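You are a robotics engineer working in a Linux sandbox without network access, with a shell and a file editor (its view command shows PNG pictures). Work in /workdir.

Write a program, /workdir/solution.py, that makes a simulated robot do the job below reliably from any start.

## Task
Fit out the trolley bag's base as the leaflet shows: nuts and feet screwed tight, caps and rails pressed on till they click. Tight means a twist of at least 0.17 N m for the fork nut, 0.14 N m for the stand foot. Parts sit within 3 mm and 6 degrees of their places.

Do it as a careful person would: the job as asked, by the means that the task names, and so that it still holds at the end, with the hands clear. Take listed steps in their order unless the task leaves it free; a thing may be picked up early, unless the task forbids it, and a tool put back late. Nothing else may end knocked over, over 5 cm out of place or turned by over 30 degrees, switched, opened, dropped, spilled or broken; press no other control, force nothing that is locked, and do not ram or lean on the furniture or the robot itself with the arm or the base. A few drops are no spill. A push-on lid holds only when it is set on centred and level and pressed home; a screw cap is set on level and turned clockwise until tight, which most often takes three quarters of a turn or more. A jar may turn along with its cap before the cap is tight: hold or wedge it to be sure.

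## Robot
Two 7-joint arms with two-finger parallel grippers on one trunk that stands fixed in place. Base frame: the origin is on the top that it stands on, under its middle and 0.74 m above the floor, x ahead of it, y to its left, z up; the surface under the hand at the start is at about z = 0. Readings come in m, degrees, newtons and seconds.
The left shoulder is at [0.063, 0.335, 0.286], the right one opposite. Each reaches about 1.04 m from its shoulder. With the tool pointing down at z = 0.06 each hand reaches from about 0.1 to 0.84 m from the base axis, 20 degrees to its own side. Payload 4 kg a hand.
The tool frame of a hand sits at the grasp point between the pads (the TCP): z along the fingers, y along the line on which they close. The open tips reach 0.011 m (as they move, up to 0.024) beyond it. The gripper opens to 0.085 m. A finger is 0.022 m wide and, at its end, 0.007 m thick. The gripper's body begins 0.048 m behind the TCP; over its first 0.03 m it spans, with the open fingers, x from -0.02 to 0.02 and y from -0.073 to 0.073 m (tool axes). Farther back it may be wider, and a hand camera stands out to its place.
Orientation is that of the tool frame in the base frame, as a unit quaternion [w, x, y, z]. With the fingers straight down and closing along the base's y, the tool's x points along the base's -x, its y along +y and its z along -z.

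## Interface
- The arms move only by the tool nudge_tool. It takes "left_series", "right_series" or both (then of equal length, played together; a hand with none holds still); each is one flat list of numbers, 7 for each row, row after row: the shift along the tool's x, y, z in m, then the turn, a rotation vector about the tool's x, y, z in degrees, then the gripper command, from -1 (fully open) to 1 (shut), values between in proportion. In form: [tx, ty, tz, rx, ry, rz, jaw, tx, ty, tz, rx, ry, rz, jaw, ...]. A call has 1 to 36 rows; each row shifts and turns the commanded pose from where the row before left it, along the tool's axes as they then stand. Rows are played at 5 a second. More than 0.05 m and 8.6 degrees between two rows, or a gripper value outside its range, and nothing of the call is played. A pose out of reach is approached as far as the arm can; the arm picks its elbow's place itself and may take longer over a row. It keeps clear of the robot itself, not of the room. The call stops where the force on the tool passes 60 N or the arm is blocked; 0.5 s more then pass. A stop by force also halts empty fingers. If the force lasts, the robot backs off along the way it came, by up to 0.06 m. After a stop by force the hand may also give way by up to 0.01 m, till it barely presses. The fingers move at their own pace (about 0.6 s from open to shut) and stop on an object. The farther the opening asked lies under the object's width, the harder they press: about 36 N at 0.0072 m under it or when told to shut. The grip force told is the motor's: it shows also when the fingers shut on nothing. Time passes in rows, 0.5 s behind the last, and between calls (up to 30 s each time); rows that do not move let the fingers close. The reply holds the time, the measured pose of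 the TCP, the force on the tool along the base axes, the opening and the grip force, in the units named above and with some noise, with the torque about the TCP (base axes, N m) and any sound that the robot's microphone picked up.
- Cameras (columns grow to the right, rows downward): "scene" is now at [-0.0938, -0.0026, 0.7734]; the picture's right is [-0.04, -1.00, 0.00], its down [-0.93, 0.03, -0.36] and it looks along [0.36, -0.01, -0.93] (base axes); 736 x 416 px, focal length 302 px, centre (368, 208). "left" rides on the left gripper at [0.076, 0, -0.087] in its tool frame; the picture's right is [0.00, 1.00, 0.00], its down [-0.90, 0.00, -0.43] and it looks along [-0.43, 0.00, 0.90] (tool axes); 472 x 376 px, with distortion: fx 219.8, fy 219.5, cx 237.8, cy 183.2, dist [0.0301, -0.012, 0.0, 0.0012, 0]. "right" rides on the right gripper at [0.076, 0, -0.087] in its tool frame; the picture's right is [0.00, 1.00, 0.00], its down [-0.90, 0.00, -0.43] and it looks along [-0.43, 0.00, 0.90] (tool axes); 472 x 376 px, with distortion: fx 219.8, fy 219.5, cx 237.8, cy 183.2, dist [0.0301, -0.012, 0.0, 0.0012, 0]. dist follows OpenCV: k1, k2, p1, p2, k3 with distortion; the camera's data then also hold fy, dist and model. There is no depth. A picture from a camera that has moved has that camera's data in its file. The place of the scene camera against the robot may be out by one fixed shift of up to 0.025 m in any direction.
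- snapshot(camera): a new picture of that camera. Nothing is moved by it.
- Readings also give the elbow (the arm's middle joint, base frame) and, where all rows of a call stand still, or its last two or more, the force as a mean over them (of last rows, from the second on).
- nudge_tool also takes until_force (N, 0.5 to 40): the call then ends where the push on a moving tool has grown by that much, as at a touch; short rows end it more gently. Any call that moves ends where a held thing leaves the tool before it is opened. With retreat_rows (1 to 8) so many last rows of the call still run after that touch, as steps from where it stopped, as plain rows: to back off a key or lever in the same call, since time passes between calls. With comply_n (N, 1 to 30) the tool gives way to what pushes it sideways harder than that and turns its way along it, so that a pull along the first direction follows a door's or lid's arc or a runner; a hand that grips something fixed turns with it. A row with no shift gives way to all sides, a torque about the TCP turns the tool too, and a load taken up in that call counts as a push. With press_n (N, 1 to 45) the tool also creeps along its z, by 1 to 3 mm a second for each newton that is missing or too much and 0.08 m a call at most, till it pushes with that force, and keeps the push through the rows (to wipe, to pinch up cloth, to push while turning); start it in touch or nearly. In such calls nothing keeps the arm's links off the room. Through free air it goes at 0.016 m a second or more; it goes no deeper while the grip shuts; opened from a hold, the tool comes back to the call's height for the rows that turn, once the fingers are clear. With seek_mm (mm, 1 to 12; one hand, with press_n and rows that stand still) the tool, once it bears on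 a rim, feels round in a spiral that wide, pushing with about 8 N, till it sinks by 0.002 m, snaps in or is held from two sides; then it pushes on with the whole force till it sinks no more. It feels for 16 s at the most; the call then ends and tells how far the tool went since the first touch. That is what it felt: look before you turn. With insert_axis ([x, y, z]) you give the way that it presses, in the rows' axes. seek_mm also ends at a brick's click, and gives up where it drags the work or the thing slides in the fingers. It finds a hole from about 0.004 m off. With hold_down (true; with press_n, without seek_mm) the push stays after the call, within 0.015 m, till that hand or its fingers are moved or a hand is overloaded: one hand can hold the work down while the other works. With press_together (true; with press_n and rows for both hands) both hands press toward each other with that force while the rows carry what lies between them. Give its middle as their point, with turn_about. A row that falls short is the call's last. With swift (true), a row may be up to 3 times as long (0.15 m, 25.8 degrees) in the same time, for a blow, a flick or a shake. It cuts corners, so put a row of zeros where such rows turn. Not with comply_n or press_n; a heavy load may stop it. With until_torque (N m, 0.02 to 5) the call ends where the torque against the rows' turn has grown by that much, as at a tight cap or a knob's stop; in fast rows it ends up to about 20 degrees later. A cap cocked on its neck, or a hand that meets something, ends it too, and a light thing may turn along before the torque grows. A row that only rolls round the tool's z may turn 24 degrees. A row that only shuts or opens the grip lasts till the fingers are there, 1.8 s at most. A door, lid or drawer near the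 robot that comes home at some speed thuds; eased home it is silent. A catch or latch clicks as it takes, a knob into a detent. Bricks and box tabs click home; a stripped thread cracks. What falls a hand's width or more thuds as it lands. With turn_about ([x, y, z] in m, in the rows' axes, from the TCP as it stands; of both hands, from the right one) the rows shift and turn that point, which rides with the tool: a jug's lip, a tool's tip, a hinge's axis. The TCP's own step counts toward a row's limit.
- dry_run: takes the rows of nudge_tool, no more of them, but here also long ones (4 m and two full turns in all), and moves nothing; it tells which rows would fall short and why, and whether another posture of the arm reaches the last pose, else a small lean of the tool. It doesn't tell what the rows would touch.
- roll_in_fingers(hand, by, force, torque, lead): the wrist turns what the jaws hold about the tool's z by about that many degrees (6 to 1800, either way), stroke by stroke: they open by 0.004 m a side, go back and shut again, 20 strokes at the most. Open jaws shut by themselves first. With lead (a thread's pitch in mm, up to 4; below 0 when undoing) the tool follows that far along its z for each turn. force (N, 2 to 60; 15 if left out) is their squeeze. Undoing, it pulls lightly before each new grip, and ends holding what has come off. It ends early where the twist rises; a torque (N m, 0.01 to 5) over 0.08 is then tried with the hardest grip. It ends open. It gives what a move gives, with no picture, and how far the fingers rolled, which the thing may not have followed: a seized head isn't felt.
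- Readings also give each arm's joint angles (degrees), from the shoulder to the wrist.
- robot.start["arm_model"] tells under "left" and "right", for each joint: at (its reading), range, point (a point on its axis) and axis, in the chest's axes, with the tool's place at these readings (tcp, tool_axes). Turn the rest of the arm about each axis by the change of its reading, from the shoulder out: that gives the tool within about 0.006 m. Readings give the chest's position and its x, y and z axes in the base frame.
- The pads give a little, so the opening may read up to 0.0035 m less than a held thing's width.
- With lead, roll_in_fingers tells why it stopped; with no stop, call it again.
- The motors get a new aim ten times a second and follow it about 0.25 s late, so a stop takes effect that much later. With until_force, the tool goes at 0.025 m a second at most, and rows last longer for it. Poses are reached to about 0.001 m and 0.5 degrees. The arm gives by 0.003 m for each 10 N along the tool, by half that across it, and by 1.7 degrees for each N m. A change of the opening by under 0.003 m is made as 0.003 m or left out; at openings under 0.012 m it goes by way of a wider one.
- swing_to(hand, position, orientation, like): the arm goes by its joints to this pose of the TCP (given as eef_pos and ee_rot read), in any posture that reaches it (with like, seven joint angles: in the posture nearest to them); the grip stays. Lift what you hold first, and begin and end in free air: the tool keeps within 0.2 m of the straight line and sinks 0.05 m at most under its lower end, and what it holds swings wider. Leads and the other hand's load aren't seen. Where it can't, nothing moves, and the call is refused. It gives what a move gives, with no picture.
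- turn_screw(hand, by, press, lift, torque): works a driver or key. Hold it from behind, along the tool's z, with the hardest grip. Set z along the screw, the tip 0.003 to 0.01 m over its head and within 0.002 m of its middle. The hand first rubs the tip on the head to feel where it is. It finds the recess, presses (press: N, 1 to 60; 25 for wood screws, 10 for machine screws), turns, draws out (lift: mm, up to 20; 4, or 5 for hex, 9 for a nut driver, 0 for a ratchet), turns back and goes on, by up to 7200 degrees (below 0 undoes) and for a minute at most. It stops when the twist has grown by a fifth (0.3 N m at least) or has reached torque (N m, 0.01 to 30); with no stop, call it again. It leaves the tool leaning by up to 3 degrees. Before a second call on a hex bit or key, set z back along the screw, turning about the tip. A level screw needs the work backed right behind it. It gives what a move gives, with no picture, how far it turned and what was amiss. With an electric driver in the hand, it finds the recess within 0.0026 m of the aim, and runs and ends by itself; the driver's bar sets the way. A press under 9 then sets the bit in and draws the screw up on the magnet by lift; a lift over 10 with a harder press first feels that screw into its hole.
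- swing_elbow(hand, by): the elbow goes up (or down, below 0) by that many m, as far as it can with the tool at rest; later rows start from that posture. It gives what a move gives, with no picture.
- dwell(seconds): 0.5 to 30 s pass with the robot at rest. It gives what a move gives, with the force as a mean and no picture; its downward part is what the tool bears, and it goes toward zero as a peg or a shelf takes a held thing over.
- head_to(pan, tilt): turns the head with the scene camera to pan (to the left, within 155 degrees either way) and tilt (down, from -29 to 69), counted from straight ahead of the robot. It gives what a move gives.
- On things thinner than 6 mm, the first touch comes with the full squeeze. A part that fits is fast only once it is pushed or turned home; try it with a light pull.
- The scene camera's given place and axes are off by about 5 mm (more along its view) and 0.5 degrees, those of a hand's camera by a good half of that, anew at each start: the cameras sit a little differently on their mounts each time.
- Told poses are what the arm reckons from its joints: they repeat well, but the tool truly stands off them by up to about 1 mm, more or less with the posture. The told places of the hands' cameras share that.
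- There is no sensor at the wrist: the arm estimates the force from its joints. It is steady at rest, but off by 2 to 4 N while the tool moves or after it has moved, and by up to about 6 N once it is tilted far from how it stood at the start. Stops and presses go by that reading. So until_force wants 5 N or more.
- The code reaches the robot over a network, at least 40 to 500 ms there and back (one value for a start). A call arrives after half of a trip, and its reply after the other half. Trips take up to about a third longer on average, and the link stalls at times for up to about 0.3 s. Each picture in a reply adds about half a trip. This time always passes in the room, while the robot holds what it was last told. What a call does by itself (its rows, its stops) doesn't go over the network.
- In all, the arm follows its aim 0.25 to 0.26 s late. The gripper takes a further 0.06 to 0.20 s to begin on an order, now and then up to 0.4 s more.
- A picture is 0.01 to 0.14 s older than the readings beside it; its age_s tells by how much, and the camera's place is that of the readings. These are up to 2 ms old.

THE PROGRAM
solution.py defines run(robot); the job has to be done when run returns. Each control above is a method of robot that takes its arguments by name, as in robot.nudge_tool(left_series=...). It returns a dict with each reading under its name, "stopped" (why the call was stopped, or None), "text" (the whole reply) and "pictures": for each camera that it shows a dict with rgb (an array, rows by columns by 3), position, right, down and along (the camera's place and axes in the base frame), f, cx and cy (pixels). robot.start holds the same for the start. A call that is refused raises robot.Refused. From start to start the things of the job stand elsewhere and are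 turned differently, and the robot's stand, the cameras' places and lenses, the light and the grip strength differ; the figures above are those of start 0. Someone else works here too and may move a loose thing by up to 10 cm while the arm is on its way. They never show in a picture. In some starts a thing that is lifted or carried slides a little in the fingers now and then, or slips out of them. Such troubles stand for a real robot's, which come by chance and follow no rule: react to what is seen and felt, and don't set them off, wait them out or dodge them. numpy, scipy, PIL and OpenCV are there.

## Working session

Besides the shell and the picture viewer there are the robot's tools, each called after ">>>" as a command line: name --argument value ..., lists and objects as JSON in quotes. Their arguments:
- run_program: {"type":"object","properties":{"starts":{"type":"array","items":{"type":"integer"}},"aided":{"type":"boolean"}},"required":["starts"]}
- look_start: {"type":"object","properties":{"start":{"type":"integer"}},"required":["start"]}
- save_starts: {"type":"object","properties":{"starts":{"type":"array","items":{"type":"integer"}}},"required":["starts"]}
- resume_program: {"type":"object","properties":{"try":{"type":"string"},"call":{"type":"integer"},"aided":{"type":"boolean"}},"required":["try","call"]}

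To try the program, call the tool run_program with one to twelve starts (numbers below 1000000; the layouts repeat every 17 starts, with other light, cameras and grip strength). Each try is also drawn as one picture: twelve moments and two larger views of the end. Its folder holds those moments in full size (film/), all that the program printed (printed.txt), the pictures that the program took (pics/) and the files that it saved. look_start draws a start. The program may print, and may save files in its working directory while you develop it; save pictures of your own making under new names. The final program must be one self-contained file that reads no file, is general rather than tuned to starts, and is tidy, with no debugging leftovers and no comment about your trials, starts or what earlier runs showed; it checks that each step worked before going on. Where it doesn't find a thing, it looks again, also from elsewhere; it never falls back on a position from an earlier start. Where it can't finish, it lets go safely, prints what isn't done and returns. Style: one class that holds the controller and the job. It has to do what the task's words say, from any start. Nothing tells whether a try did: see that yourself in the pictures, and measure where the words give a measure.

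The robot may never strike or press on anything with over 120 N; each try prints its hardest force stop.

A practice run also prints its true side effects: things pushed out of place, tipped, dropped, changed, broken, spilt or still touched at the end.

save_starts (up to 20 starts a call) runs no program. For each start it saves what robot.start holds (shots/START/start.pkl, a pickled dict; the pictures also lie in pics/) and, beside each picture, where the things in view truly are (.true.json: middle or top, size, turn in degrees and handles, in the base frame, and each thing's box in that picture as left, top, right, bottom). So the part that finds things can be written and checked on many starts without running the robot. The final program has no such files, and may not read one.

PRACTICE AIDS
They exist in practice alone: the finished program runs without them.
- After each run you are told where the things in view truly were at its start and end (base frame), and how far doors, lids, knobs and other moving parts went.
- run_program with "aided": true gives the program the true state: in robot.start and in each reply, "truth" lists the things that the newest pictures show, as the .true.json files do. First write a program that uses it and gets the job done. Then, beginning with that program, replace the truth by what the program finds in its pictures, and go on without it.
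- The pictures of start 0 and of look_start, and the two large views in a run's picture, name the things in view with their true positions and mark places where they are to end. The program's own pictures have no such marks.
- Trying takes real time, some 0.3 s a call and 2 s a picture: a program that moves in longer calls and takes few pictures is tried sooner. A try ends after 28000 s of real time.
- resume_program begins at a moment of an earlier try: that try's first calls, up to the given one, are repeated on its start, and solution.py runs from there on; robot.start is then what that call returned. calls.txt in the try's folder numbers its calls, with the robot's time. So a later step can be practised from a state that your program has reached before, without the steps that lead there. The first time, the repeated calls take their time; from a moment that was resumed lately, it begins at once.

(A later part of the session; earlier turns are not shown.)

```bash
cd /workdir && cat src/i_plan.py src/j_fit.py src/z_run.py
```

```text
    # ------------------------------------------------------------ planning grasps

    def jaw_room(self, tool, width, obstacles, own):
        """How wide the fingers may stand on their way to the pose, as (cost, opening), or None."""
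        if not self.hand_has_room(tool, width, obstacles, 0.5 * MM):
            return None
        for cost, margin, gap in ((0, 16, 5), (0.7, 12, 3.5), (1.5, 8, 2.2), (3, 6, 1.2)):
            opening = min(OPEN, width + margin * MM)
            if all(self.hand_has_room(moved(tool, Z * lift * MM), opening, obstacles + own, (lift + 0.4) * MM, APPROACH)
                   for lift in (gap, 0)):
                return cost, opening
        return None

    def access(self, hand, options, width, obstacles, own=(), start=None, further=lambda tool: [], load=None):
        """The easiest of the options, (cost, tool pose), at which the hand can come in and grip that width.

        The arm must also get to the `further` poses from there, and a load must have room around it.
        """
        ranked = [(cost + reach[0], cost, tool) for cost, tool in options for reach in self.ranked_postures(hand, tool, start)[:1]]
        best = None
        for least, cost, tool in sorted(ranked, key=lambda entry: entry[0]):
            if best and least >= best.cost:
                break
            if load is not None and not self.has_room(carry(moved(tool, Z * 0.012), load), obstacles, 0.011):
                continue
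            jaws = self.jaw_room(tool, width, obstacles, list(own))
            reach = jaws and self.posture(hand, tool, jaws[1], start)
            if not reach:
                continue
            back = tool @ shift(z=-APPROACH)
            onward = [moved(tool, Z * 0.1), back, moved(back, Z * max(0, TRAVEL_HEIGHT + 0.03 - back[2, 3])), *further(tool)]
            if all(self.posture(hand, pose, jaws[1], reach[1], 95) for pose in onward):
                cost += jaws[0] + reach[0] + 4 * (not self.in_sight(hand, reach[1], tool[:3, 3]))
                if not best or cost < best.cost:
                    best = Bag(cost=cost, hand=hand, tool=tool, opening=jaws[1], joints=reach[1])
        return best

    def picking(self, part, hand, grasp, near=None):
        """The easiest way to take the part with this grasp, or one near a given pose."""
        tools = part.pose @ part.kind.twins @ grasp.pose
        options = [(grasp.cost + lean / 12, tool) for lean, tool in zip(lean_of(tools), tools) if lean <= MAX_LEAN
                   and (near is None or (np.array(apart(tool, near)) < (0.025, 25)).all())]
        return options and self.access(hand, options, grasp.width, self.obstacles(part), [(part.kind.shape, part.pose)],
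                                       self.joints(hand))

    def placing(self, slot, hand, grasp, start=None, lean_limit=1):
        """The easiest way to bring a part so grasped into the slot."""
        def further(tool):
            rolls = (-65, -30, 30, 65) if slot.kind in TIGHT else ()
            return [self.before(slot, tool)] + [tool @ turn(Z, roll) for roll in rolls]

        tools = self.pan @ slot.pose @ slot.kind.twins @ grasp.pose
        inward = (slot.kind is AXLE_CAP) * (tools[:, :3, 0] @ self.way(slot) < 0)
        options = [(lean / 5 + 6 * hidden, tool) for lean, hidden, tool in zip(lean_of(tools), inward, tools)
                   if lean <= lean_limit + 30 * (slot.kind is WHEEL)]
        return options and self.access(hand, options, grasp.width, self.obstacles(slot), start=start, further=further)

    def way(self, slot):
        return self.pan[:3, :3] @ slot.way

    def before(self, slot, tool):
        return moved(tool, -slot.free * self.way(slot))

    def stands(self, kind, grasp, rest):
        """(cost, tool pose) for setting the part down on that rest at the origin, upright or tipped within reason."""
        along = grasp.pose[:3, 2]
        rest = max(kind.twins[:, :3, :3] @ rest, key=lambda down: down @ along)
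        full = angle_between(rest, along)
        for lean in sorted({min(full, limit) for limit in (37, 45, 52, MAX_LEAN)}):
            tipped = full - lean
            if tipped > 45 or (tipped > 0 and tipped > righting_angle(kind, rest, along)):
                continue
            pose = aligning(turn(np.cross(rest, along), tipped)[:3, :3] @ rest if tipped else rest, -Z)
            pose[:3, 3] = -carry(pose, kind.shape.middle)
            part_low = carry(pose, kind.shape.corners)[:, 2].min()
            hand_low = min(carry(pose @ grasp.pose, hand_model(round(grasp.width / MM) + wider).fingers)[:, 2].min() for wider in (0, 6))
            drop = max(0, part_low - hand_low + 0.7 * MM)
            if drop < 4 * MM:
                yield lean / 12 + tipped / 6 + drop / MM, moved(pose @ grasp.pose, Z * (drop - part_low))

    def staging(self, kind, hand, grasp, rest, but=None, start=None):
        """The easiest way to set a part so grasped down on that rest, where both hands can get at it."""
        options = []
        for (cost, stand), place in itertools.product(self.stands(kind, grasp, rest), carry(self.pan, SPARE_PLACES)):
            one_sided = sum(not 0.23 < np.linalg.norm((place - arm.shoulder)[:2]) < 0.68 for arm in self.arms.values())
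            place = pose_of((*place[:2], ground_under(self.pan, [place])[0]), self.pan[:3, :3])
            options += [(cost + 6 * one_sided, place @ turn(Z, yaw) @ stand) for yaw in range(0, 360, 30)]
        return options and self.access(hand, options, grasp.width, self.obstacles(but), start=start,
                                       load=carry(inverse(grasp.pose), kind.skin))

    def plan_direct(self, slot, part, hand):
        plans = []
        for grasp in part.kind.grasps:
            if (all(grasp.cost + 3 < plan.cost for plan in plans) and (place := self.placing(slot, hand, grasp))
                    and (pick := self.picking(part, hand, grasp))):
                plans.append(Bag(cost=pick.cost + place.cost, part=part, grasp=grasp, pick=pick, rest=None))
        return plans

    def plan_staged(self, part, hand, rest):
        ranked = []
        for grasp in part.kind.grasps:
            lean = lean_of(part.pose @ part.kind.twins @ grasp.pose).min()
            if lean <= MAX_LEAN:
                ranked += [(grasp.cost + lean / 12 + cost, grasp) for cost, _ in sorted(
                    self.stands(part.kind, grasp, rest), key=lambda stand: stand[0])[:1]]
        plans = []
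        for _, grasp in sorted(ranked, key=lambda entry: entry[0]):
            if len(plans) < 2 and (pick := self.picking(part, hand, grasp)) and (
                    stage := self.staging(part.kind, hand, grasp, rest, part)):
                plans.append(Bag(cost=pick.cost + stage.cost, part=part, grasp=grasp, pick=pick, rest=rest))
        return plans

    def plan(self, slot):
        """How to take a part for the slot: straight there if possible, else to set it down more handily first."""
        kind = slot.kind
        pairs = list(itertools.product([part for part in self.parts if part.kind is kind], HANDS))
        plans = [plan for part, hand in pairs for plan in self.plan_direct(slot, part, hand)]
        for rest in kind.rests:
            plans = plans or [plan for part, hand in pairs for plan in self.plan_staged(part, hand, rest)]
        return min(plans, default=None,
                   key=lambda plan: plan.cost + 2 * (other_hand(plan.pick.hand) not in self.parked) + 4 * plan.part.failures
                   + 8 * (plan.part.share < 0.5))

    # ------------------------------------------------------------ taking and setting down

    def take(self, plan):
        """Looks closely at the part and grips it; returns False if it doesn't lie as planned."""
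        hand, kind, grasp = plan.pick.hand, plan.part.kind, plan.grasp
        near, wide = plan.pick.tool @ shift(z=-APPROACH), max(0.05, plan.pick.opening)
        self.lift(hand)
        self.grip(hand, wide if self.hand_has_room(near, wide, self.obstacles(), 0.005) else plan.pick.opening)
        views = [self.overlook(hand, near @ shift(z=-APPROACH), plan.pick.joints)]
        self.study(views)
        if plan.part not in self.parts or not self.hand_has_room(near, self.jaws[hand], self.obstacles(), MM):
            return False
        self.descend(hand, near)
        self.study(views + [self.look(hand)], closely=True)
        picks = [(pick, part) for part in self.parts if part.kind is kind
                 and (pick := self.picking(part, hand, grasp, plan.pick.tool))]
        if not picks:
            return False
        pick, part = picks[0]
        part.failures += 1
        self.slide(hand, pick.tool @ shift(z=-APPROACH), opening=pick.opening)
        if self.reach_in(hand, pick.tool):
            missed = (inverse(self.aims[hand]) @ pick.tool)[:3, 3] * (1, 0, 1)
            self.grip(hand, 0)
            if -0.0045 < self.width(hand) - grasp.width < 0.003:
                self.parts.remove(part)
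                self.held = Bag(kind=kind, hand=hand, width=grasp.width, in_hand=pose_of(missed) @ inverse(grasp.pose))
                self.lift(hand)
                return True
        part.grain = np.inf
        self.let_go(hand, pick.opening)
        return False

    def reach_in(self, hand, tool):
        """Feels its way to the pose; returns whether it got there."""
        return any(self.feel(hand, tool) < 1.5 * MM for _ in range(2))

    def let_go(self, hand, opening):
        self.held = None
        self.grip(hand, opening)
        self.slide(hand, self.aims[hand] @ shift(z=-APPROACH), 0.015)

    def grasp_held(self):
        return Bag(pose=inverse(self.held.in_hand), width=self.held.width)

    def set_down(self, rests):
        """Sets the held part down in a free place, on the first of the rests that allows it."""
        held, hand = self.held, self.held.hand
        self.lift(hand)
        for rest in rests:
            stage = self.staging(held.kind, hand, self.grasp_held(), rest, start=self.joints(hand))
            if stage:
                self.travel(hand, self.raised(hand, stage.tool), stage.joints)
                held.in_hand = self.sight_held([self.look(hand)])
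                self.slide(hand, moved(stage.tool, Z * 0.025), 0.018)
                any(self.feel(hand, stage.tool) < 2 * MM for _ in range(2))
                break
        else:
            stage = Bag(opening=min(OPEN, held.width + 0.012))
            self.feel(hand, moved(self.tool(hand), -Z * carry(self.tool(hand), self.outline(hand))[:, 2].min()))
        pose = settled(held.kind, rest, self.tool(hand) @ held.in_hand, self.pan)
        self.let_go(hand, stage.opening)
        self.parts.append(Bag(kind=held.kind, pose=pose, rest=rest, share=1, grain=np.inf, visited=False, failures=0))
        self.suspect(pose[:3, 3])

    # ------------------------------------------------------------ fitting

    def aim(self, slot, views):
        """The tool's pose that puts the held part into the slot, as these views show both."""
        held = self.held
        in_hand, pan = self.sight_held(views), self.sight_pan(slot, views)
        tools = pan @ slot.pose @ held.kind.twins @ inverse(in_hand)
        return min(tools, key=lambda tool: apart(tool, self.tool(held.hand))[1])

    def gauge_height(self, slot, hand, tool):
        """Feels at which height the held axle cap lies level with the pin, by touching it down on the pan."""
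        probe = moved(tool, -self.way(slot) * 0.06 - Z * 0.026)
        self.descend(hand, moved(probe, Z * 0.008))
        self.feel(hand, moved(probe, -Z * 0.005), 0.002)
        height = self.tool(hand)[2, 3] + 0.0254
        self.slide(hand, moved(probe, Z * 0.03))
        return height

    def mount(self, slot):
        """Brings the held part into the slot and makes it fast."""
        hand, way = self.held.hand, self.way(slot)
        place = self.placing(slot, hand, self.grasp_held(), self.joints(hand), lean_limit=3)
        if not place:
            raise Stuck(f"the {slot.kind.name} can't be brought to its place as it is held")
        views = [self.overlook(hand, self.before(slot, place.tool), place.joints)]
        goal, height = self.aim(slot, views), None
        if slot.kind is AXLE_CAP:
            height = self.gauge_height(slot, hand, goal)
            self.slide(hand, moved(self.before(slot, goal), -way * 0.003))
        else:
            self.descend(hand, moved(self.before(slot, goal), -way * 0.003))
        for _ in range(4):
            views[1:] = [self.look(hand)]
            goal = self.aim(slot, views)
            self.log("aim", goal[:3, 3], height)  #D
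            goal[2, 3] = height or goal[2, 3]
            goal = moved(goal, RETRIES[slot.misses % len(RETRIES)] @ [np.cross(goal[:3, 1], way), goal[:3, 1]])
            self.slide(hand, self.before(slot, goal), 0.01)
            if self.drive_home(slot, hand, goal, views):
                return self.finish(slot, hand, place.opening)
            slot.misses += 1
            self.slide(hand, self.before(slot, goal), 0.01)
            if not all(host.done for host in slot.hosts):
                break
        raise Stuck(f"the {slot.kind.name} doesn't go into its place")

    def drive_home(self, slot, hand, goal, views):
        """Pushes the held part in along its way; returns whether it has caught on."""
        clicks, beyond = self.clicks, 0.002 * -slot.way[2]
        short = self.feel(hand, moved(goal, self.way(slot) * beyond), 0.003) - beyond
        self.log("short", short)  #D
        if short > slot.caught:
            return False
        if slot.kind in (RAIL, HANDLE_CAP):
            for force in (13, 19, 27):
                if self.clicks == clicks:
                    self.press(hand, force)
            return self.clicks > clicks
        if slot.kind is AXLE_CAP:
            pin = slot.hosts[0]
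            pushed_out = self.standoff(pin, self.sight_pan(pin, views), [self.look(hand)])
            self.log("pushed", pushed_out)  #D
            pin.done = pushed_out is None or pushed_out < 0.006
            return pin.done
        return True

    def screw(self, slot, hand):
        """Turns the part till it is tight; returns whether it got so."""
        self.held = None
        for _ in range(5):
            reply = self.call("roll_in_fingers", hand=hand, by=1080, force=15, torque=TIGHT[slot.kind], lead=1.0)
            self.aims[hand] = self.tool(hand)
            if reply["stopped"]:
                return "twist" in reply["stopped"]
        return False

    def come_to(self, slot, accesses):
        """Takes the best of the accesses to a mounted part, as far as a close look; returns it with the pan's pose and the views."""
        accesses = [access for access in accesses if access]
        if not accesses:
            raise Stuck(f"no hand gets at the {slot.kind.name}")
        access = min(accesses, key=lambda access: access.cost + 3 * (other_hand(access.hand) not in self.parked))
        hand, on_pan = access.hand, inverse(self.pan) @ access.tool
        self.lift(hand)
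        self.grip(hand, access.opening)
        views = [self.overlook(hand, access.tool @ shift(z=-2 * APPROACH), access.joints)]
        self.descend(hand, self.sight_pan(slot, views) @ on_pan @ shift(z=-APPROACH))
        views.append(self.look(hand))
        pan = self.sight_pan(slot, views)
        access.tool = pan @ on_pan
        return access, pan, views

    def squeeze(self, slot):
        """Snaps the axle cap on by pinching it against the pin's head; returns the hand and whether it clicked."""
        axle = self.pan @ shift(0.062, slot.side * 0.106, 0.035)
        options = [(abs(pitch) / 8, axle @ pointing_down(yaw, pitch) @ shift(z=-0.01)) for yaw in (0, 180) for pitch in (0, 20, -20)]
        access, _, _ = self.come_to(slot, [self.access(hand, options, 0.078, self.obstacles(), start=self.joints(hand))
                                           for hand in HANDS])
        clicks = self.clicks
        self.slide(access.hand, access.tool @ shift(z=-APPROACH))
        if self.reach_in(access.hand, access.tool):
            for opening in (0.072, 0.061, 0.055):
                if self.clicks == clicks:
                    self.grip(access.hand, opening)
        self.let_go(access.hand, OPEN)
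        return access.hand, self.clicks > clicks

    def finish(self, slot, hand, opening):
        """Makes the part fast where it needs more than a push, lets go and sees that it sits in its place."""
        slot.filled = True
        fast = self.screw(slot, hand) if slot.kind in TIGHT else True
        self.let_go(hand, opening)
        if slot.kind is AXLE_CAP:
            hand, fast = self.squeeze(slot)
        self.confirm(slot, hand, fast)

    def confirm(self, slot, hand, fast):
        views = [self.look(hand)]
        gap = self.standoff(slot, self.sight_pan(slot, views), views)
        self.log("confirm", gap, fast)  #D
        slot.done = fast and gap is not None and gap < (4 if slot.way[2] else 2.5) * MM
        if gap is None:
            slot.filled = False
            self.suspect(self.tool(hand)[:3, 3])
            self.study(views)

    def refit(self, slot):
        """Takes hold of a part that is in its slot but not home, and drives it home."""
        if slot.kind is AXLE_CAP:
            return self.confirm(slot, *self.squeeze(slot))
        grasps = [grasp for grasp in slot.kind.grasps if grasp.cost == 0]
        access, pan, views = self.come_to(slot, [self.placing(slot, hand, grasp, self.joints(hand))
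                                                 for hand in HANDS for grasp in grasps])
        hand, gap = access.hand, self.standoff(slot, pan, views)
        if gap is None:
            return self.confirm(slot, hand, False)
        tool = moved(access.tool, -self.way(slot) * gap)
        self.slide(hand, tool @ shift(z=-APPROACH))
        if self.reach_in(hand, tool):
            self.grip(hand, 0)
            if self.drive_home(slot, hand, access.tool, views) or gap < MM:
                return self.finish(slot, hand, access.opening)
        self.let_go(hand, access.opening)

    # ------------------------------------------------------------ the job

    def attempt(self, slot):
        if slot.filled:
            return self.refit(slot)
        self.search(slot.kind)
        plan = self.plan(slot)
        if not plan:
            parts = [part for part in self.parts if part.kind is slot.kind]
            for part in parts:
                self.parts.remove(part)
                self.suspect(part.pose[:3, 3])
            raise Stuck(f"no {slot.kind.name} can be taken" if parts else f"no {slot.kind.name} is to be found")
        if self.take(plan):
            self.mount(slot) if plan.rest is None else self.set_down([plan.rest])

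    def make_safe(self):
        """Sets down what is held and draws the hands back from the work."""
        with contextlib.suppress(Stuck):
            if self.held:
                self.set_down(self.held.kind.rests)
        for hand in HANDS:
            with contextlib.suppress(Stuck):
                if not self.held and self.tool(hand)[2, 3] < TRAVEL_HEIGHT:
                    self.let_go(hand, min(OPEN, self.width(hand) + 0.008))

    def next_slot(self):
        return next((slot for slot in self.slots if not slot.done and slot.tries < 12 and all(host.done for host in slot.hosts)), None)

    def run(self):
        troubles = {}
        try:
            self.survey()
            while slot := self.next_slot():
                slot.tries += 1
                try:
                    self.attempt(slot)
                except Stuck as trouble:
                    self.log("trouble", trouble)  #D
                    troubles[slot] = trouble
                    self.make_safe()
        except Stuck as trouble:
            print("Stopped:", trouble)
        for hand in HANDS:
            with contextlib.suppress(Stuck):
                self.park(hand)
        for slot in self.slots:
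            if not slot.done:
                side = "" if slot.kind.count == 1 else " on the left" if slot.side > 0 else " on the right"
                print(f"Not done: the {slot.kind.name}{side}; {troubles.get(slot, 'it is not fast in its place')}.")
        if all(slot.done for slot in self.slots):
            print("All parts are fitted.")


def run(robot):
    Fitter(robot).run()
```

```bash
cd /workdir && cat dev/dbg.py dev/full.py mk.sh bad.py lg.sh dev/replay.py dev/pp.py; ls dev runs
```

```text
# ================================================================ debugging layer
import pickle, time, traceback, sys, os
np.set_printoptions(precision=2, suppress=True, linewidth=200)
cv2.setNumThreads(1)
NAME = {k.name: k for k in KINDS}; NAME['trolley wheel'] = WHEEL
def mm(v): return (np.asarray(v) * 1000).round(1)
def mid(p): return carry(p.pose, p.kind.shape.middle)
def desc(p): return f"{p.kind.name}{(mid(p)*1000).round().astype(int)}z{p.pose[2,2]:.2f} s{getattr(p,'score',0):.0f} e{p.share:.2f} g{p.grain*1000:.1f}"
def sname(s): return s.kind.name + ' ' + 'LR'[s.side < 0]
class Pick(pickle.Pickler):
    def persistent_id(s, o):
        if isinstance(o, Bag):
            for k in KINDS:
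                if o is k: return ('kind', k.name)
            return ('bag', id(o), vars(o)) if False else None
        return None
    def reducer_override(s, o):
        if isinstance(o, Bag): return dict, (), None, None, iter([('__bag__', 1)] + list(vars(o).items()))
        return NotImplemented
class Unpick(pickle.Unpickler):
    def persistent_load(s, pid): return NAME[pid[1]]
def rebag(o, memo):
    if id(o) in memo: return memo[id(o)]
    if isinstance(o, dict):
        if '__bag__' in o:
            b = memo[id(o)] = Bag()
            for k, v in o.items():
                if k != '__bag__': setattr(b, k, rebag(v, memo))
            return b
        return {k: rebag(v, memo) for k, v in o.items()}
    if isinstance(o, list): return [rebag(v, memo) for v in o]
    return o
def load_state(path): return rebag(Unpick(open(path, 'rb')).load(), {})
class Dbg(Fitter):
    SKIP = ('robot', 'out', 'tape', 'truth', 'quiet')
    def __init__(s, robot, state=None, quiet=False):
        s.quiet = quiet; s.out = sys.stdout if quiet else open('log.txt', 'w', buffering=1); s.tape = None if quiet else open('tape.pkl', 'wb'); s.truth = []
        if state:
            vars(s).update(load_state(state)); s.robot = robot
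            s.state.update({k: v for k, v in robot.start.items() if k != 'pictures'})
            s.survey = lambda: None
            if not hasattr(s, 'aims'): s.aims = {h: s.tool(h) for h in HANDS}
        else:
            s.n = 0; super().__init__(robot)
            if s.tape: pickle.dump(robot.start, open('start.pkl', 'wb'))
    def dump(s):
        if s.quiet: return
        d = {k: v for k, v in vars(s).items() if k not in s.SKIP and not callable(v)}
        d['state'] = {k: v for k, v in s.state.items() if k != 'pictures'}
        Pick(open(f'state_{s.n}.pkl', 'wb')).dump(d)
    def log(s, *a): print(f"   [{s.n}]", *[f'{x:.4f}' if isinstance(x, float) else x for x in a], file=s.out)
    def call(s, control, **a):
        robot = s.robot
        class Tap:
            Refused = robot.Refused
            def __getattr__(_, name):
                def go(**k):
                    t0 = s.state['time_s']
                    try: r = getattr(robot, name)(**k)
                    except robot.Refused as e:
                        s.log('REFUSED', name, str(e)[:200])
                        if s.tape: pickle.dump((s.n, name, k, str(e)), s.tape); s.tape.flush()
                        raise
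                    s.n += 1; s.note(name, k, r, t0); return r
                return go
        s.robot = Tap()
        try: return super().call(control, **a)
        finally: s.robot = robot
    def note(s, name, k, r, t0):
        if s.tape:
            pics = {c: {**p, 'rgb': cv2.imencode('.png', np.asarray(p['rgb']))[1]} for c, p in r.get('pictures', {}).items()}
            pickle.dump((s.n, name, k, {**r, 'pictures': pics}), s.tape); s.tape.flush()
        if 'truth' in r: s.truth = r['truth']
        h = k.get('hand') or ('left' if 'left_series' in k else 'right' if 'right_series' in k else None)
        extra = {a: b for a, b in k.items() if a not in ('hand', 'left_series', 'right_series', 'position', 'orientation', 'like')}
        line = f"{s.n} t{r.get('time_s', 0):.0f} {name} {extra or ''}"
        if h and h + '_eef_pos' in r:
            T = pose_of(r[h + '_eef_pos'], Rotation.from_quat(np.roll(r[h + '_ee_rot'], -1)).as_matrix())
            line += f" {h[0]}{mm(T[:3,3])} l{lean_of(T):.0f} y{heading(T[:3,1]):.0f} w{r[h+'_gripper_width']*1000:.1f} F{np.round(r[h+'_force']).astype(int)}"
            if name == 'swing_to': line += f" dq{np.abs(np.array(r[h+'_joint angles'])-s.joints(h)).max():.0f} off{np.abs(np.array(r[h+'_joint angles'])-k['like']).max():.0f}"
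        if s.held and 'truth' in r and h == s.held.hand and h + '_eef_pos' in r:
            c = [t for t in s.truth if NAME.get(t['name']) is s.held.kind]; p = carry(T @ s.held.in_hand, s.held.kind.shape.middle)
            if c: t = min(c, key=lambda t: np.linalg.norm(t['centre'] - p)); line += f" H{mm((t['centre'] - p) @ T[:3,:3])}t{t['tilt']}"
        line += ''.join(' ' + l.upper() for l in r.get('text', '').split('\n') if l.startswith('heard'))
        if r.get('stopped'): line += ' STOP ' + r['stopped'].replace('the force on the tool changed by as much as was asked', 'touch')[:170]
        if name == 'roll_in_fingers': line += ' // ' + ' '.join(l for l in r['text'].split('\n') if 'roll' in l)[:200]
        print(line, file=s.out)
    def true_near(s, kind, p):
        c = [t for t in s.truth if NAME.get(t['name']) is kind]
        if not c: return ''
        t = min(c, key=lambda t: np.linalg.norm(t['centre'] - p))
        return f"true-est {mm(t['centre'] - p)} yaw{t['yaw']} tilt{t['tilt']}"
    def survey(s):
        super().survey(); s.log('PAN', mm(s.pan[:3, 3]), heading(s.pan[:3, 0]), 'cpu', time.process_time())
        for p in s.parts: s.log('  part', desc(p))
    def attempt(s, slot):
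        slot.tries -= 1; s.dump(); slot.tries += 1
        print(f"=== [{s.n}] t{s.state['time_s']:.0f} cpu{time.process_time():.0f} {sname(slot)} try {slot.tries}", file=s.out)
        super().attempt(slot)
    def plan(s, slot):
        p = super().plan(slot)
        s.log('plan', p and f"{p.pick.hand} {desc(p.part)} cost{p.cost:.1f} lean{lean_of(p.pick.tool):.0f} w{p.grasp.width*1000:.0f} open{p.pick.opening*1000:.0f} rest {p.rest}")
        return p
    def study(s, views, closely=False):
        old = list(s.parts); super().study(views, closely)
        for p in old:
            if p not in s.parts: s.log('  -', desc(p))
        for p in s.parts:
            if p not in old and old: s.log('  +', desc(p), s.true_near(p.kind, mid(p)))
    def take(s, plan):
        ok = super().take(plan); s.log('take', ok); return ok
    def sight_held(s, views):
        h = s.held; old = h.in_hand; p = super().sight_held(views)
        s.log('  held' if old is h.in_hand else '  SLID', mm(twist_between(old, p)[:3]), np.degrees(twist_between(old, p)[3:]), s.true_near(h.kind, carry(s.tool(h.hand) @ p, h.kind.shape.middle)))
        return p
    def sight_pan(s, slot, views):
        old = s.pan; p = super().sight_pan(slot, views)
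        s.log('  pan', mm(p[:3, 3]), np.degrees(rotation_vector(p))); return p
    def confirm(s, slot, *a):
        super().confirm(slot, *a); s.log('DONE' if slot.done else 'NOT DONE', sname(slot), s.true_near(slot.kind, carry(s.pan @ slot.pose, slot.kind.shape.middle)))
def guarded(f, job):
    try: job()
    except Exception: f.log(traceback.format_exc()); print(traceback.format_exc()[-120:])
    f.log('END cpu', time.process_time()); print(f"t{f.state['time_s']:.0f} cpu{time.process_time():.0f}")
class Run(Dbg):
    def next_slot(s):
        if os.path.exists('/workdir/stop') or s.state['time_s'] > LIMIT: return None
        for x in s.slots:
            if x.tries >= TRIES: x.tries = 99
        return super().next_slot()
LIMIT, TRIES = 2300, 4
def run(robot):
    f = Run(robot); import builtins; P = builtins.print; globals()['print'] = lambda *a, **k: P(*a, **{'file': f.out, **k})
    guarded(f, f.run); P(''.join('+' if x.done else '-' for x in f.slots), round(f.state['time_s']))
#!/bin/sh
# mk.sh [eN]: the program alone, or with the debugging layer and an experiment behind it
if [ -z "$1" ]; then cat src/[a-z]_*.py | grep -v '#D$' > solution.py; else cat src/[a-y]_*.py dev/armconst.py dev/dbg.py dev/$1.py > solution.py; fi
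"""bad.py runprefix [kind]: one line for each attempt of slots that took more than one"""
import sys,glob,re,collections
for d in sorted(glob.glob(f'/workdir/runs/{sys.argv[1]}*'),key=lambda d:int(d.split('start')[1])):
    try: L=open(d+'/log.txt').read()
    except Exception: continue
    A=collections.OrderedDict()
    for blk in L.split('=== ')[1:]:
        m=re.match(r'\[(\d+)\] t(\d+) cpu\d+ (.*) try',blk); ev=[]
        for l in blk.split('\n')[1:]:
            if p:=re.search(r'plan (l|r)\w+ .*lean(\d+) .*rest (.*)',l): ev.append(p[1]+(p[2] if int(p[2])>3 else '')+('' if p[3]=='None' else ' stage'))
            elif 'plan None' in l: ev.append('noplan')
            elif 'take False' in l: ev.append('notake')
            elif p:=re.search(r'short (\S+)',l): ev.append(f's{float(p[1])*1000:.0f}')
            elif p:=re.search(r'trouble (.*)',l): ev.append('T:'+re.sub(r'^the \w+ \w+ ','',p[1])[:22])
            elif p:=re.search(r'confirm (\S+) (\S+)',l): ev.append('c'+(f'{float(p[1])*1000:.0f}' if p[1]!='None' else 'N')+('' if p[2]=='True' else '!fast'))
            elif 'SLID' in l: ev.append('slid')
            elif 'HEARD' in l: ev.append(l.split('HEARD: ')[1].split()[0].lower())
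            elif 'NOT DONE' in l: ev.append('NO')
            elif 'REFUSED' in l: ev.append('refused')
            elif 'Error' in l: ev.append(l[:60])
            elif re.search(r'STOP (?!the twist|stopped in row \d+ \(\w+ hand\): touch)',l): ev.append('STOP')
        A.setdefault(m[3],[]).append(f'[{m[1]}]'+' '.join(ev))
    out=[f'   {k}: '+' '.join(v) for k,v in A.items() if (len(sys.argv)>2 and sys.argv[2] in k) or (len(sys.argv)==2 and (re.search(r'T:|NO|notake|noplan|STOP|Error|thud|crack|refused',' '.join(v)) or len(re.findall(r' s-?\d',' '.join(v)))>1))]
    if out: print(d.split('/')[-1]); print('\n'.join(out))
#!/bin/sh
# lg.sh run [from [to]]: the log in short; with a range of calls, in full
if [ -z "$2" ]; then grep -E '===|plan|take F|short|trouble|DONE|HEARD|REFUSED|pushed|SLID|Error|END|STOP [^s]|STOP stopped[^:]*: [^t]' runs/$1/log.txt | sed -E 's/ s[0-9]+ e/ e/; s/^ +//' | cut -c1-${W:-150}
else awk -v a=$2 -v b=${3:-99999} '{n=$0; gsub(/^[ =]*\[?/,"",n); n=n+0; if(n>=a&&n<=b)print}' runs/$1/log.txt | grep -v ' snapshot ' | sed -E 's/nudge_tool//; s/^ +//; s/; the commanded pose.*//; s/stopped in row/row/; s/ \((left|right) hand\)//' | cut -c1-${W:-170}; fi
"""exec this: f=replay(run, n) gives a Dbg at state n whose robot answers from the tape."""
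import sys,pickle,glob,json,os
src=''.join(open(f).read() for f in sorted(glob.glob('/workdir/src/[a-y]_*.py')))+open('/workdir/dev/dbg.py').read()
exec(compile(src,'core','exec'))
from PIL import Image
def tape(run):
    f=open(f'/workdir/runs/{run}/tape.pkl','rb'); out=[]
    try:
        while True: out.append(pickle.load(f))
    except Exception: return out
class End(Exception): pass
class Tape:
    class Refused(Exception): pass
    def __init__(s,run,n,until=None):
        s.t=[e for e in tape(run) if e[0]>n or (e[0]==n and isinstance(e[3],str))]; s.until=until
        s.start={} if n else pickle.load(open(f'/workdir/runs/{run}/start.pkl','rb'))
    def __getattr__(s,name):
        def go(**k):
            if not s.t: raise End('tape ends')
            n,nm,kk,r=s.t.pop(0)
            if s.until and n>s.until: raise End(n)
            if nm!=name: raise End(f'diverged at {n}: {name} against {nm}')
            if isinstance(r,str): raise s.Refused(r)
            return {**r,'pictures':{c:{**p,'rgb':cv2.imdecode(p['rgb'],-1)} for c,p in r['pictures'].items()}}
        return go
def replay(run,n,until=None,cls=None):
    return (cls or Dbg)(Tape(run,n,until),f'/workdir/runs/{run}/state_{n}.pkl' if n else None,quiet=True)
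def states(run): return sorted(int(f.split('_')[-1][:-4]) for f in glob.glob(f'/workdir/runs/{run}/state_*.pkl'))
def view_at(f,run,n,look=True,T=None):
    """The picture of call n as f would take it, with the readings of that moment."""
    T=T or tape(run)
    for m,nm,k,r in T:
        if m<n and not isinstance(r,str): f.state.update(r)
        if m==n and not isinstance(r,str):
            old=f.robot; f.robot=Tape.__new__(Tape); f.robot.t=[(m,nm,k,r)]; f.robot.until=None; f.n=n-1
            v=(f.look if look else f.shoot)(k['camera']); f.robot=old; v.rgb=v.image.astype(np.uint8); return v
def overlay(v,items,scale=4,pad=12,size=None,gamma=0.7,others=(),frame=None):
    E=[seen_edges(s,p,v,others) for s,p in items]
    allp=np.vstack([project(v,carry(p,s.corners)) for s,p in (frame or items)])
    lo=np.maximum(allp.min(0)-pad,0).astype(int); hi=np.minimum(allp.max(0)+pad,v.image.shape[1::-1]).astype(int)
    if size: scale=size/max(hi-lo)
    crop=(255*(v.image[lo[1]:hi[1],lo[0]:hi[0]]/255.)**gamma).astype(np.uint8)
    im=cv2.resize(crop,None,fx=scale,fy=scale,interpolation=cv2.INTER_CUBIC)
    for k,e in enumerate(E):
        for q,o in zip(e.pixels,e.outline):
            a=(q-lo+0.5)*scale-0.5
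            cv2.circle(im,tuple(np.round(a).astype(int)),1,[(0,255,0),(0,255,255),(255,255,0),(255,0,255)][k%4],-1)
    return im
def tile(ims,cols,out='/workdir/v/a.png'):
    w=max(i.shape[1] for i in ims);h=max(i.shape[0] for i in ims)
    M=np.zeros((h*((len(ims)+cols-1)//cols),w*cols,3),np.uint8)
    for k,i in enumerate(ims): M[(k//cols)*h:(k//cols)*h+i.shape[0],(k%cols)*w:(k%cols)*w+i.shape[1]]=i
    Image.fromarray(M).save(out)
"""pp.py run n n ...: the pictures of these calls (or the next ones), tiled into v/a.png"""
import sys,glob,cv2,numpy as np,pickle
def tape(run):
    f=open(f'/workdir/runs/{run}/tape.pkl','rb'); out=[]
    try:
        while True: out.append(pickle.load(f))
    except Exception: return out
ims=[]
for a in sys.argv[1:]:
    if '_' in a: run=a; T=[e for e in tape(run) if e[1]=='snapshot']; continue
    e=next(e for e in T if e[0]>=int(a)); im=cv2.imdecode(list(e[3]['pictures'].values())[0]['rgb'],-1)[...,::-1]; im=(255*(im/255)**.75).astype(np.uint8)
    if im.shape[1]>500: im=cv2.resize(im,None,fx=472/736,fy=472/736)
    cv2.putText(im,f'{run[-7:]} {e[0]}',(4,14),0,.45,(0,255,255),1); ims.append(im)
cols=min(len(ims),3 if len(ims)!=4 else 2); M=np.zeros((376*((len(ims)+cols-1)//cols),472*cols,3),np.uint8)
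for k,i in enumerate(ims): M[k//cols*376:k//cols*376+i.shape[0],k%cols*472:k%cols*472+i.shape[1]]=i
cv2.imwrite('/workdir/v/a.png',M)
dev:
armconst.py
base.py
cam.py
dbg.py
e1.py
e10.py
e2.py
e3.py
e4.py
e5.py
e6.py
e7.py
e8.py
e9.py
full.py
k1.py
lab.py
m1.py
m10.py
m2.py
m3.py
m4.py
m5.py
m6.py
m7.py
m8.py
m9.py
mock.py
p1.py
pp.py
r1.py
r2.py
r3.py
r4.py
replay.py
s1.py
s2.py
s3.py
t1.py
t2.py
v1.py
v10.py
v2.py
v3.py
v4.py
v5.py
v6.py
v7.py
v8.py
v9.py
vis.py

runs:
002_start1
003_start0
004_start0
005_start0
006_start0
007_start0
008_start0
008_start17
009_start0
010_start0
011_start0
012_start0
013_start0
014_start10
014_start11
014_start12
014_start13
014_start15
014_start16
014_start2
014_start3
014_start4
014_start5
014_start6
014_start8
015_start0
015_start1
015_start7
016_start0
016_start1
016_start10
016_start14
016_start16
016_start2
016_start3
016_start5
016_start6
016_start7
016_start8
016_start9
```

```bash
cd /workdir && python3 bad.py 016; cat dev/r3.py dev/r4.py; cat ed.py
```

```text
016_start0
   fork nut R: [109]r8 stage notake [116]r8 stage [133]r s6 c0
   wheel R: [177]r s-0 c14 NO [196]s-0 c-0
   axle pin L: [208]r slid s14 s35 s46 s35 T:doesn't go into its pl [247]r7 notake [253]r9 s1 c0
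   axle pin R: [274]r s50 s49 s49 s48 T:doesn't go into its pl [313]r notake [316]r5 slid s48 s48 s47 s47 T:doesn't go into its pl [355]r7 notake
016_start1
   wheel L: [131]r s-1 c6 NO [151]s-0 c0
   wheel R: [163]r s0 c6 NO [182]s-0 c-0
   axle pin L: [194]r notake [197]r s0 c0
   axle cap R: [272]r15 slid s1 T:doesn't go into its pl [315]r7 s-0 snap c-0
016_start2
   wheel L: [148]r slid s-3 c6 NO [168]s-1 c0
   wheel R: [180]r s-0 c6 NO [199]s-1 c6 NO [211]s-0 c-0
   axle cap R: [298]r15 slid slid s1 T:doesn't go into its pl [341]r7 slid s1 T:doesn't go into its pl [383]r7 slid s0 snap c-0
016_start3
   wheel L: [132]l s-2 c6 NO [152]s-0 c-0
   axle pin L: [183]l s14 s1 c1 [270]s0 c0 [313]s-0 c0
   axle pin R: [207]l s1 c4 NO [227]s0 c0
   axle cap L: [239]l s1 T:doesn't go into its pl [282]l s0 T:doesn't go into its pl [325]l s0 snap c0
   stand foot R: [419]l48 stage refused [438]l s5 c0
   skid rail R: [483]l7 stage [503]l notake [508]l7 stage refused refused refused refused [526]l notake
016_start5
   fork nut R: [121]l32 stage notake [128]l27 stage notake [135]l30 stage slid [152]l s6 c0
   axle pin L: [215]l slid s41 s41 s42 s42 T:doesn't go into its pl slid [252]l10 notake [256]l s49 s50 s50 s18 T:doesn't go into its pl [295]l6 slid s16 s16 s46 s25 T:doesn't go into its pl
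   axle cap R: [354]l s1 T:doesn't go into its pl [397]l7 s0 T:doesn't go into its pl [440]l7 slid s-0 T:doesn't go into its pl [483]l7 s-0 T:doesn't go into its pl slid
   skid rail R: [583]l8 s6 s6 snap c-0
016_start6
   axle pin R: [210]l s1 c4 NO [231]s0 c0
   handle cap R: [468]r38 stage notake [476]r30 stage slid [495]r notake [499]r45 stage slid
016_start7
   wheel L: [150]l slid s34 s-2 c6 NO [174]s-1 c-0
   axle pin R: [225]l slid s47 s47 s47 s47 T:doesn't go into its pl [264]l6 s49 s38 s50 s24 T:doesn't go into its pl [303]l6 s1 c1
   axle cap L: [323]l slid s1 T:doesn't go into its pl [367]l8 notake [370]l8 slid s1 snap c0
   handle cap L: [553]r refused refused refused refused refused notake [569]r s3 snap c0
   handle cap R: [590]l22 stage [608]l slid snap s2 c5 NO [629]s1 c3
016_start8
   wheel R: [155]r15 slid s-2 c6 NO [175]s-0 c6 NO [187]s-0 c-0
   axle pin L: [199]l s16 s46 s48 s1 c2 [295]s-0 c0 [338]s0 c0
   axle pin R: [232]noplan T:no axle pin can be tak [232]l s46 s1 c0
   axle cap L: [257]l15 notake [263]l s1 T:doesn't go into its pl [307]l slid s1 T:doesn't go into its pl [350]l s0 snap c-0
   stand foot R: [444]noplan T:no stand foot can be t [444]noplan T:no stand foot can be t [448]noplan T:no stand foot can be t [451]noplan T:no stand foot can be t
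   skid rail R: [475]l s6 s6 s6 s-0 snap c0
016_start9
   fork nut R: [92]l8 stage STOP T:slipped out of the fin [104]l notake [112]l30 stage [131]l53 stage notake
   wheel R: [158]l slid s36 s-2 c-0
   axle pin L: [181]l s5 s1 c1 [268]s-0 c0
   axle pin R: [205]l s1 c4 NO [225]s0 c0 [379]s0 c0
   axle cap L: [237]l s0 T:doesn't go into its pl [280]l8 s0 snap c0
   axle cap R: [315]l15 STOP T:slipped out of the fin [327]l30 stage [347]l s-0 T:doesn't go into its pl [391]l7 slid s1 snap c0
   stand foot R: [449]r refused refused refused refused refused refused refused refused notake [462]r s5 c0
   grab handle L: [530]r8 notake [538]r9 s14 s0 c1
016_start10
   axle pin L: [171]l s52 s51 s52 s3 T:doesn't go into its pl slid [210]l notake [213]l5 slid s48 s48 s47 s47 T:doesn't go into its pl slid [252]l6 notake
   axle pin R: [255]l7 slid s49 s50 s50 slid s50 T:doesn't go into its pl [294]l notake [297]l8 slid s50 s50 s50 s47 T:doesn't go into its pl slid [336]l4 notake
   stand foot R: [361]r notake [368]r T:finds no clear way [376]r T:finds no clear way [383]r T:finds no clear way
   skid rail R: [413]l9 STOP T:slipped out of the fin [425]l slid s5 snap c-0
   grab handle L: [448]l32 stage notake [455]l31 stage [474]l s2 c-0
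   handle cap L: [495]l23 stage [512]l thud T:slipped out of the fin [524]l s8 snap c0
   handle cap R: [550]l30 stage notake [554]noplan T:no handle cap can be t [554]r8 stage notake [559]noplan T:no handle cap can be t
016_start14
   wheel R: [135]l s-1 c6 NO [154]s-0 c-0
   axle pin L: [166]l s15 s15 slid s23 s46 T:doesn't go into its pl [205]l s50 s49 s49 s49 T:doesn't go into its pl [244]l slid s1 c2 [319]s0 c0
   axle pin R: [264]l s14 s1 c2
   axle cap L: [288]l s1 T:doesn't go into its pl [331]l notake [334]l slid s0 T:doesn't go into its pl
   handle cap L: [527]r7 stage [544]r s2 snap c5 NO [566]s0 c5 NO [583]s1 c4
016_start16
   fork nut L: [67]l51 notake [74]l42 notake [81]l42 s17 s7 c0
   fork nut R: [109]l30 stage notake [121]l30 stage notake [125]l38 stage T:finds no clear way [145]noplan T:no fork nut can be tak slid
   wheel L: [176]l slid s34 s-2 c0
   axle pin R: [240]l11 notake [243]l15 s0 c4 NO [263]s1 c0
   axle cap L: [275]l slid s1 cN!fast NO [311]l15 s0 c1!fast NO [349]c1!fast NO [362]c1!fast NO
   axle cap R: [375]l45 stage notake [382]l notake [388]l38 stage notake [391]noplan T:no axle cap can be tak
   grab handle L: [484]r6 notake [492]r8 stage [509]r s0 c-0
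   handle cap R: [572]noplan T:no handle cap can be t [574]r15 stage [591]r notake [597]r s1 snap c0
"""true in-hand moves in each hold"""
import sys,pickle,glob,numpy as np,re
from scipy.spatial.transform import Rotation
np.set_printoptions(precision=1,suppress=True,linewidth=200)
def tape(d):
    f=open(d+'/tape.pkl','rb')
    try:
        while True: yield pickle.load(f)
    except Exception: return
tot=0
for d in sorted(glob.glob(f'/workdir/runs/{sys.argv[1]}*')):
    held={int(m[1]):m[2] for l in open(d+'/log.txt') if (m:=re.match(r'(\d+) t\d+ \w+ .*?([lr])\[.* H\[',l))}
    last=None; ep=None
    for n,nm,k,r in tape(d):
        if isinstance(r,str) or nm=='snapshot': continue
        if n not in held: last=None; continue
        h='left' if held[n]=='l' else 'right'; R=Rotation.from_quat(np.roll(r[h+'_ee_rot'],-1)).as_matrix(); p=np.array(r[h+'_eef_pos'])
        t=min(r['truth'],key=lambda t:np.linalg.norm(t['centre']-p)); c=(t['centre']-p)@R*1000
        if last is None: tot+=1; first=n; touched=False
        elif last[0]==t['name'] and not touched and 'until_force' not in k and (np.linalg.norm(c-last[1])>2.2 or abs(t['tilt']-last[2])>3 and nm!='swing_to'):
            print(d[-7:],n,f'+{n-first}',nm[:5],t['name'],'d',c-last[1],'tilt',last[2],t['tilt'],'down',-R[2],'w',round(r[h+'_gripper_width']*1000,1),round(last[3]*1000,1))
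        touched|='until_force' in k
        last=t['name'],c,t['tilt'],r[h+'_gripper_width']
print(tot)
import sys,glob,re
for d in sorted(glob.glob(f'/workdir/runs/{sys.argv[1]}*')):
    for blk in open(d+'/log.txt').read().split('=== ')[1:]:
        m=re.match(r'\[(\d+)\] t(\d+) cpu\d+ (.*) try (\d+)',blk)
        if sys.argv[2] not in m[3] or 'take True' not in blk or int(m[4])>int(sys.argv[3]): continue
        pre=blk.split('short')[0]; H=re.findall(r'\n(\d+) t\d+ (\w+) (\S*?).*?\[([^]]*)\] l(\d+) y(-?\d+) w(\S+) .*H\[([^]]*)\]t(\d+)',pre)
        if not H: continue
        f=lambda s:' '.join(f'{float(x):4.1f}' for x in s.split())
        print(d[-7:],m[1],m[3][-1],'y',H[-1][5],'w',H[0][6],'| H',f(H[0][7]),'t',[int(h[8]) for h in H],'SLID' if 'SLID' in pre else '',[round(float(x)*1000) for x in re.findall(r'short (\S+)',blk)],re.findall(r'pushed (\S+)',blk))
def sub(name, *pairs):
    import glob
    p = glob.glob(f'/workdir/src/{name}_*.py')[0] if len(name) == 1 else '/workdir/' + name
    s = open(p).read()
    for a, b in zip(pairs[::2], pairs[1::2]):
        assert s.count(a) == 1, (name, s.count(a), a)
        s = s.replace(a, b)
    open(p, 'w').write(s)
def between(name, start, end, new):
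    import glob
    p = glob.glob(f'/workdir/src/{name}_*.py')[0] if len(name) == 1 else '/workdir/' + name
    s = open(p).read(); assert s.count(start) == 1, (s.count(start), start)
    i = s.index(start); j = s.index(end, i + len(start)) if end else len(s)
    open(p, 'w').write(s[:i] + new + s[j:])
```

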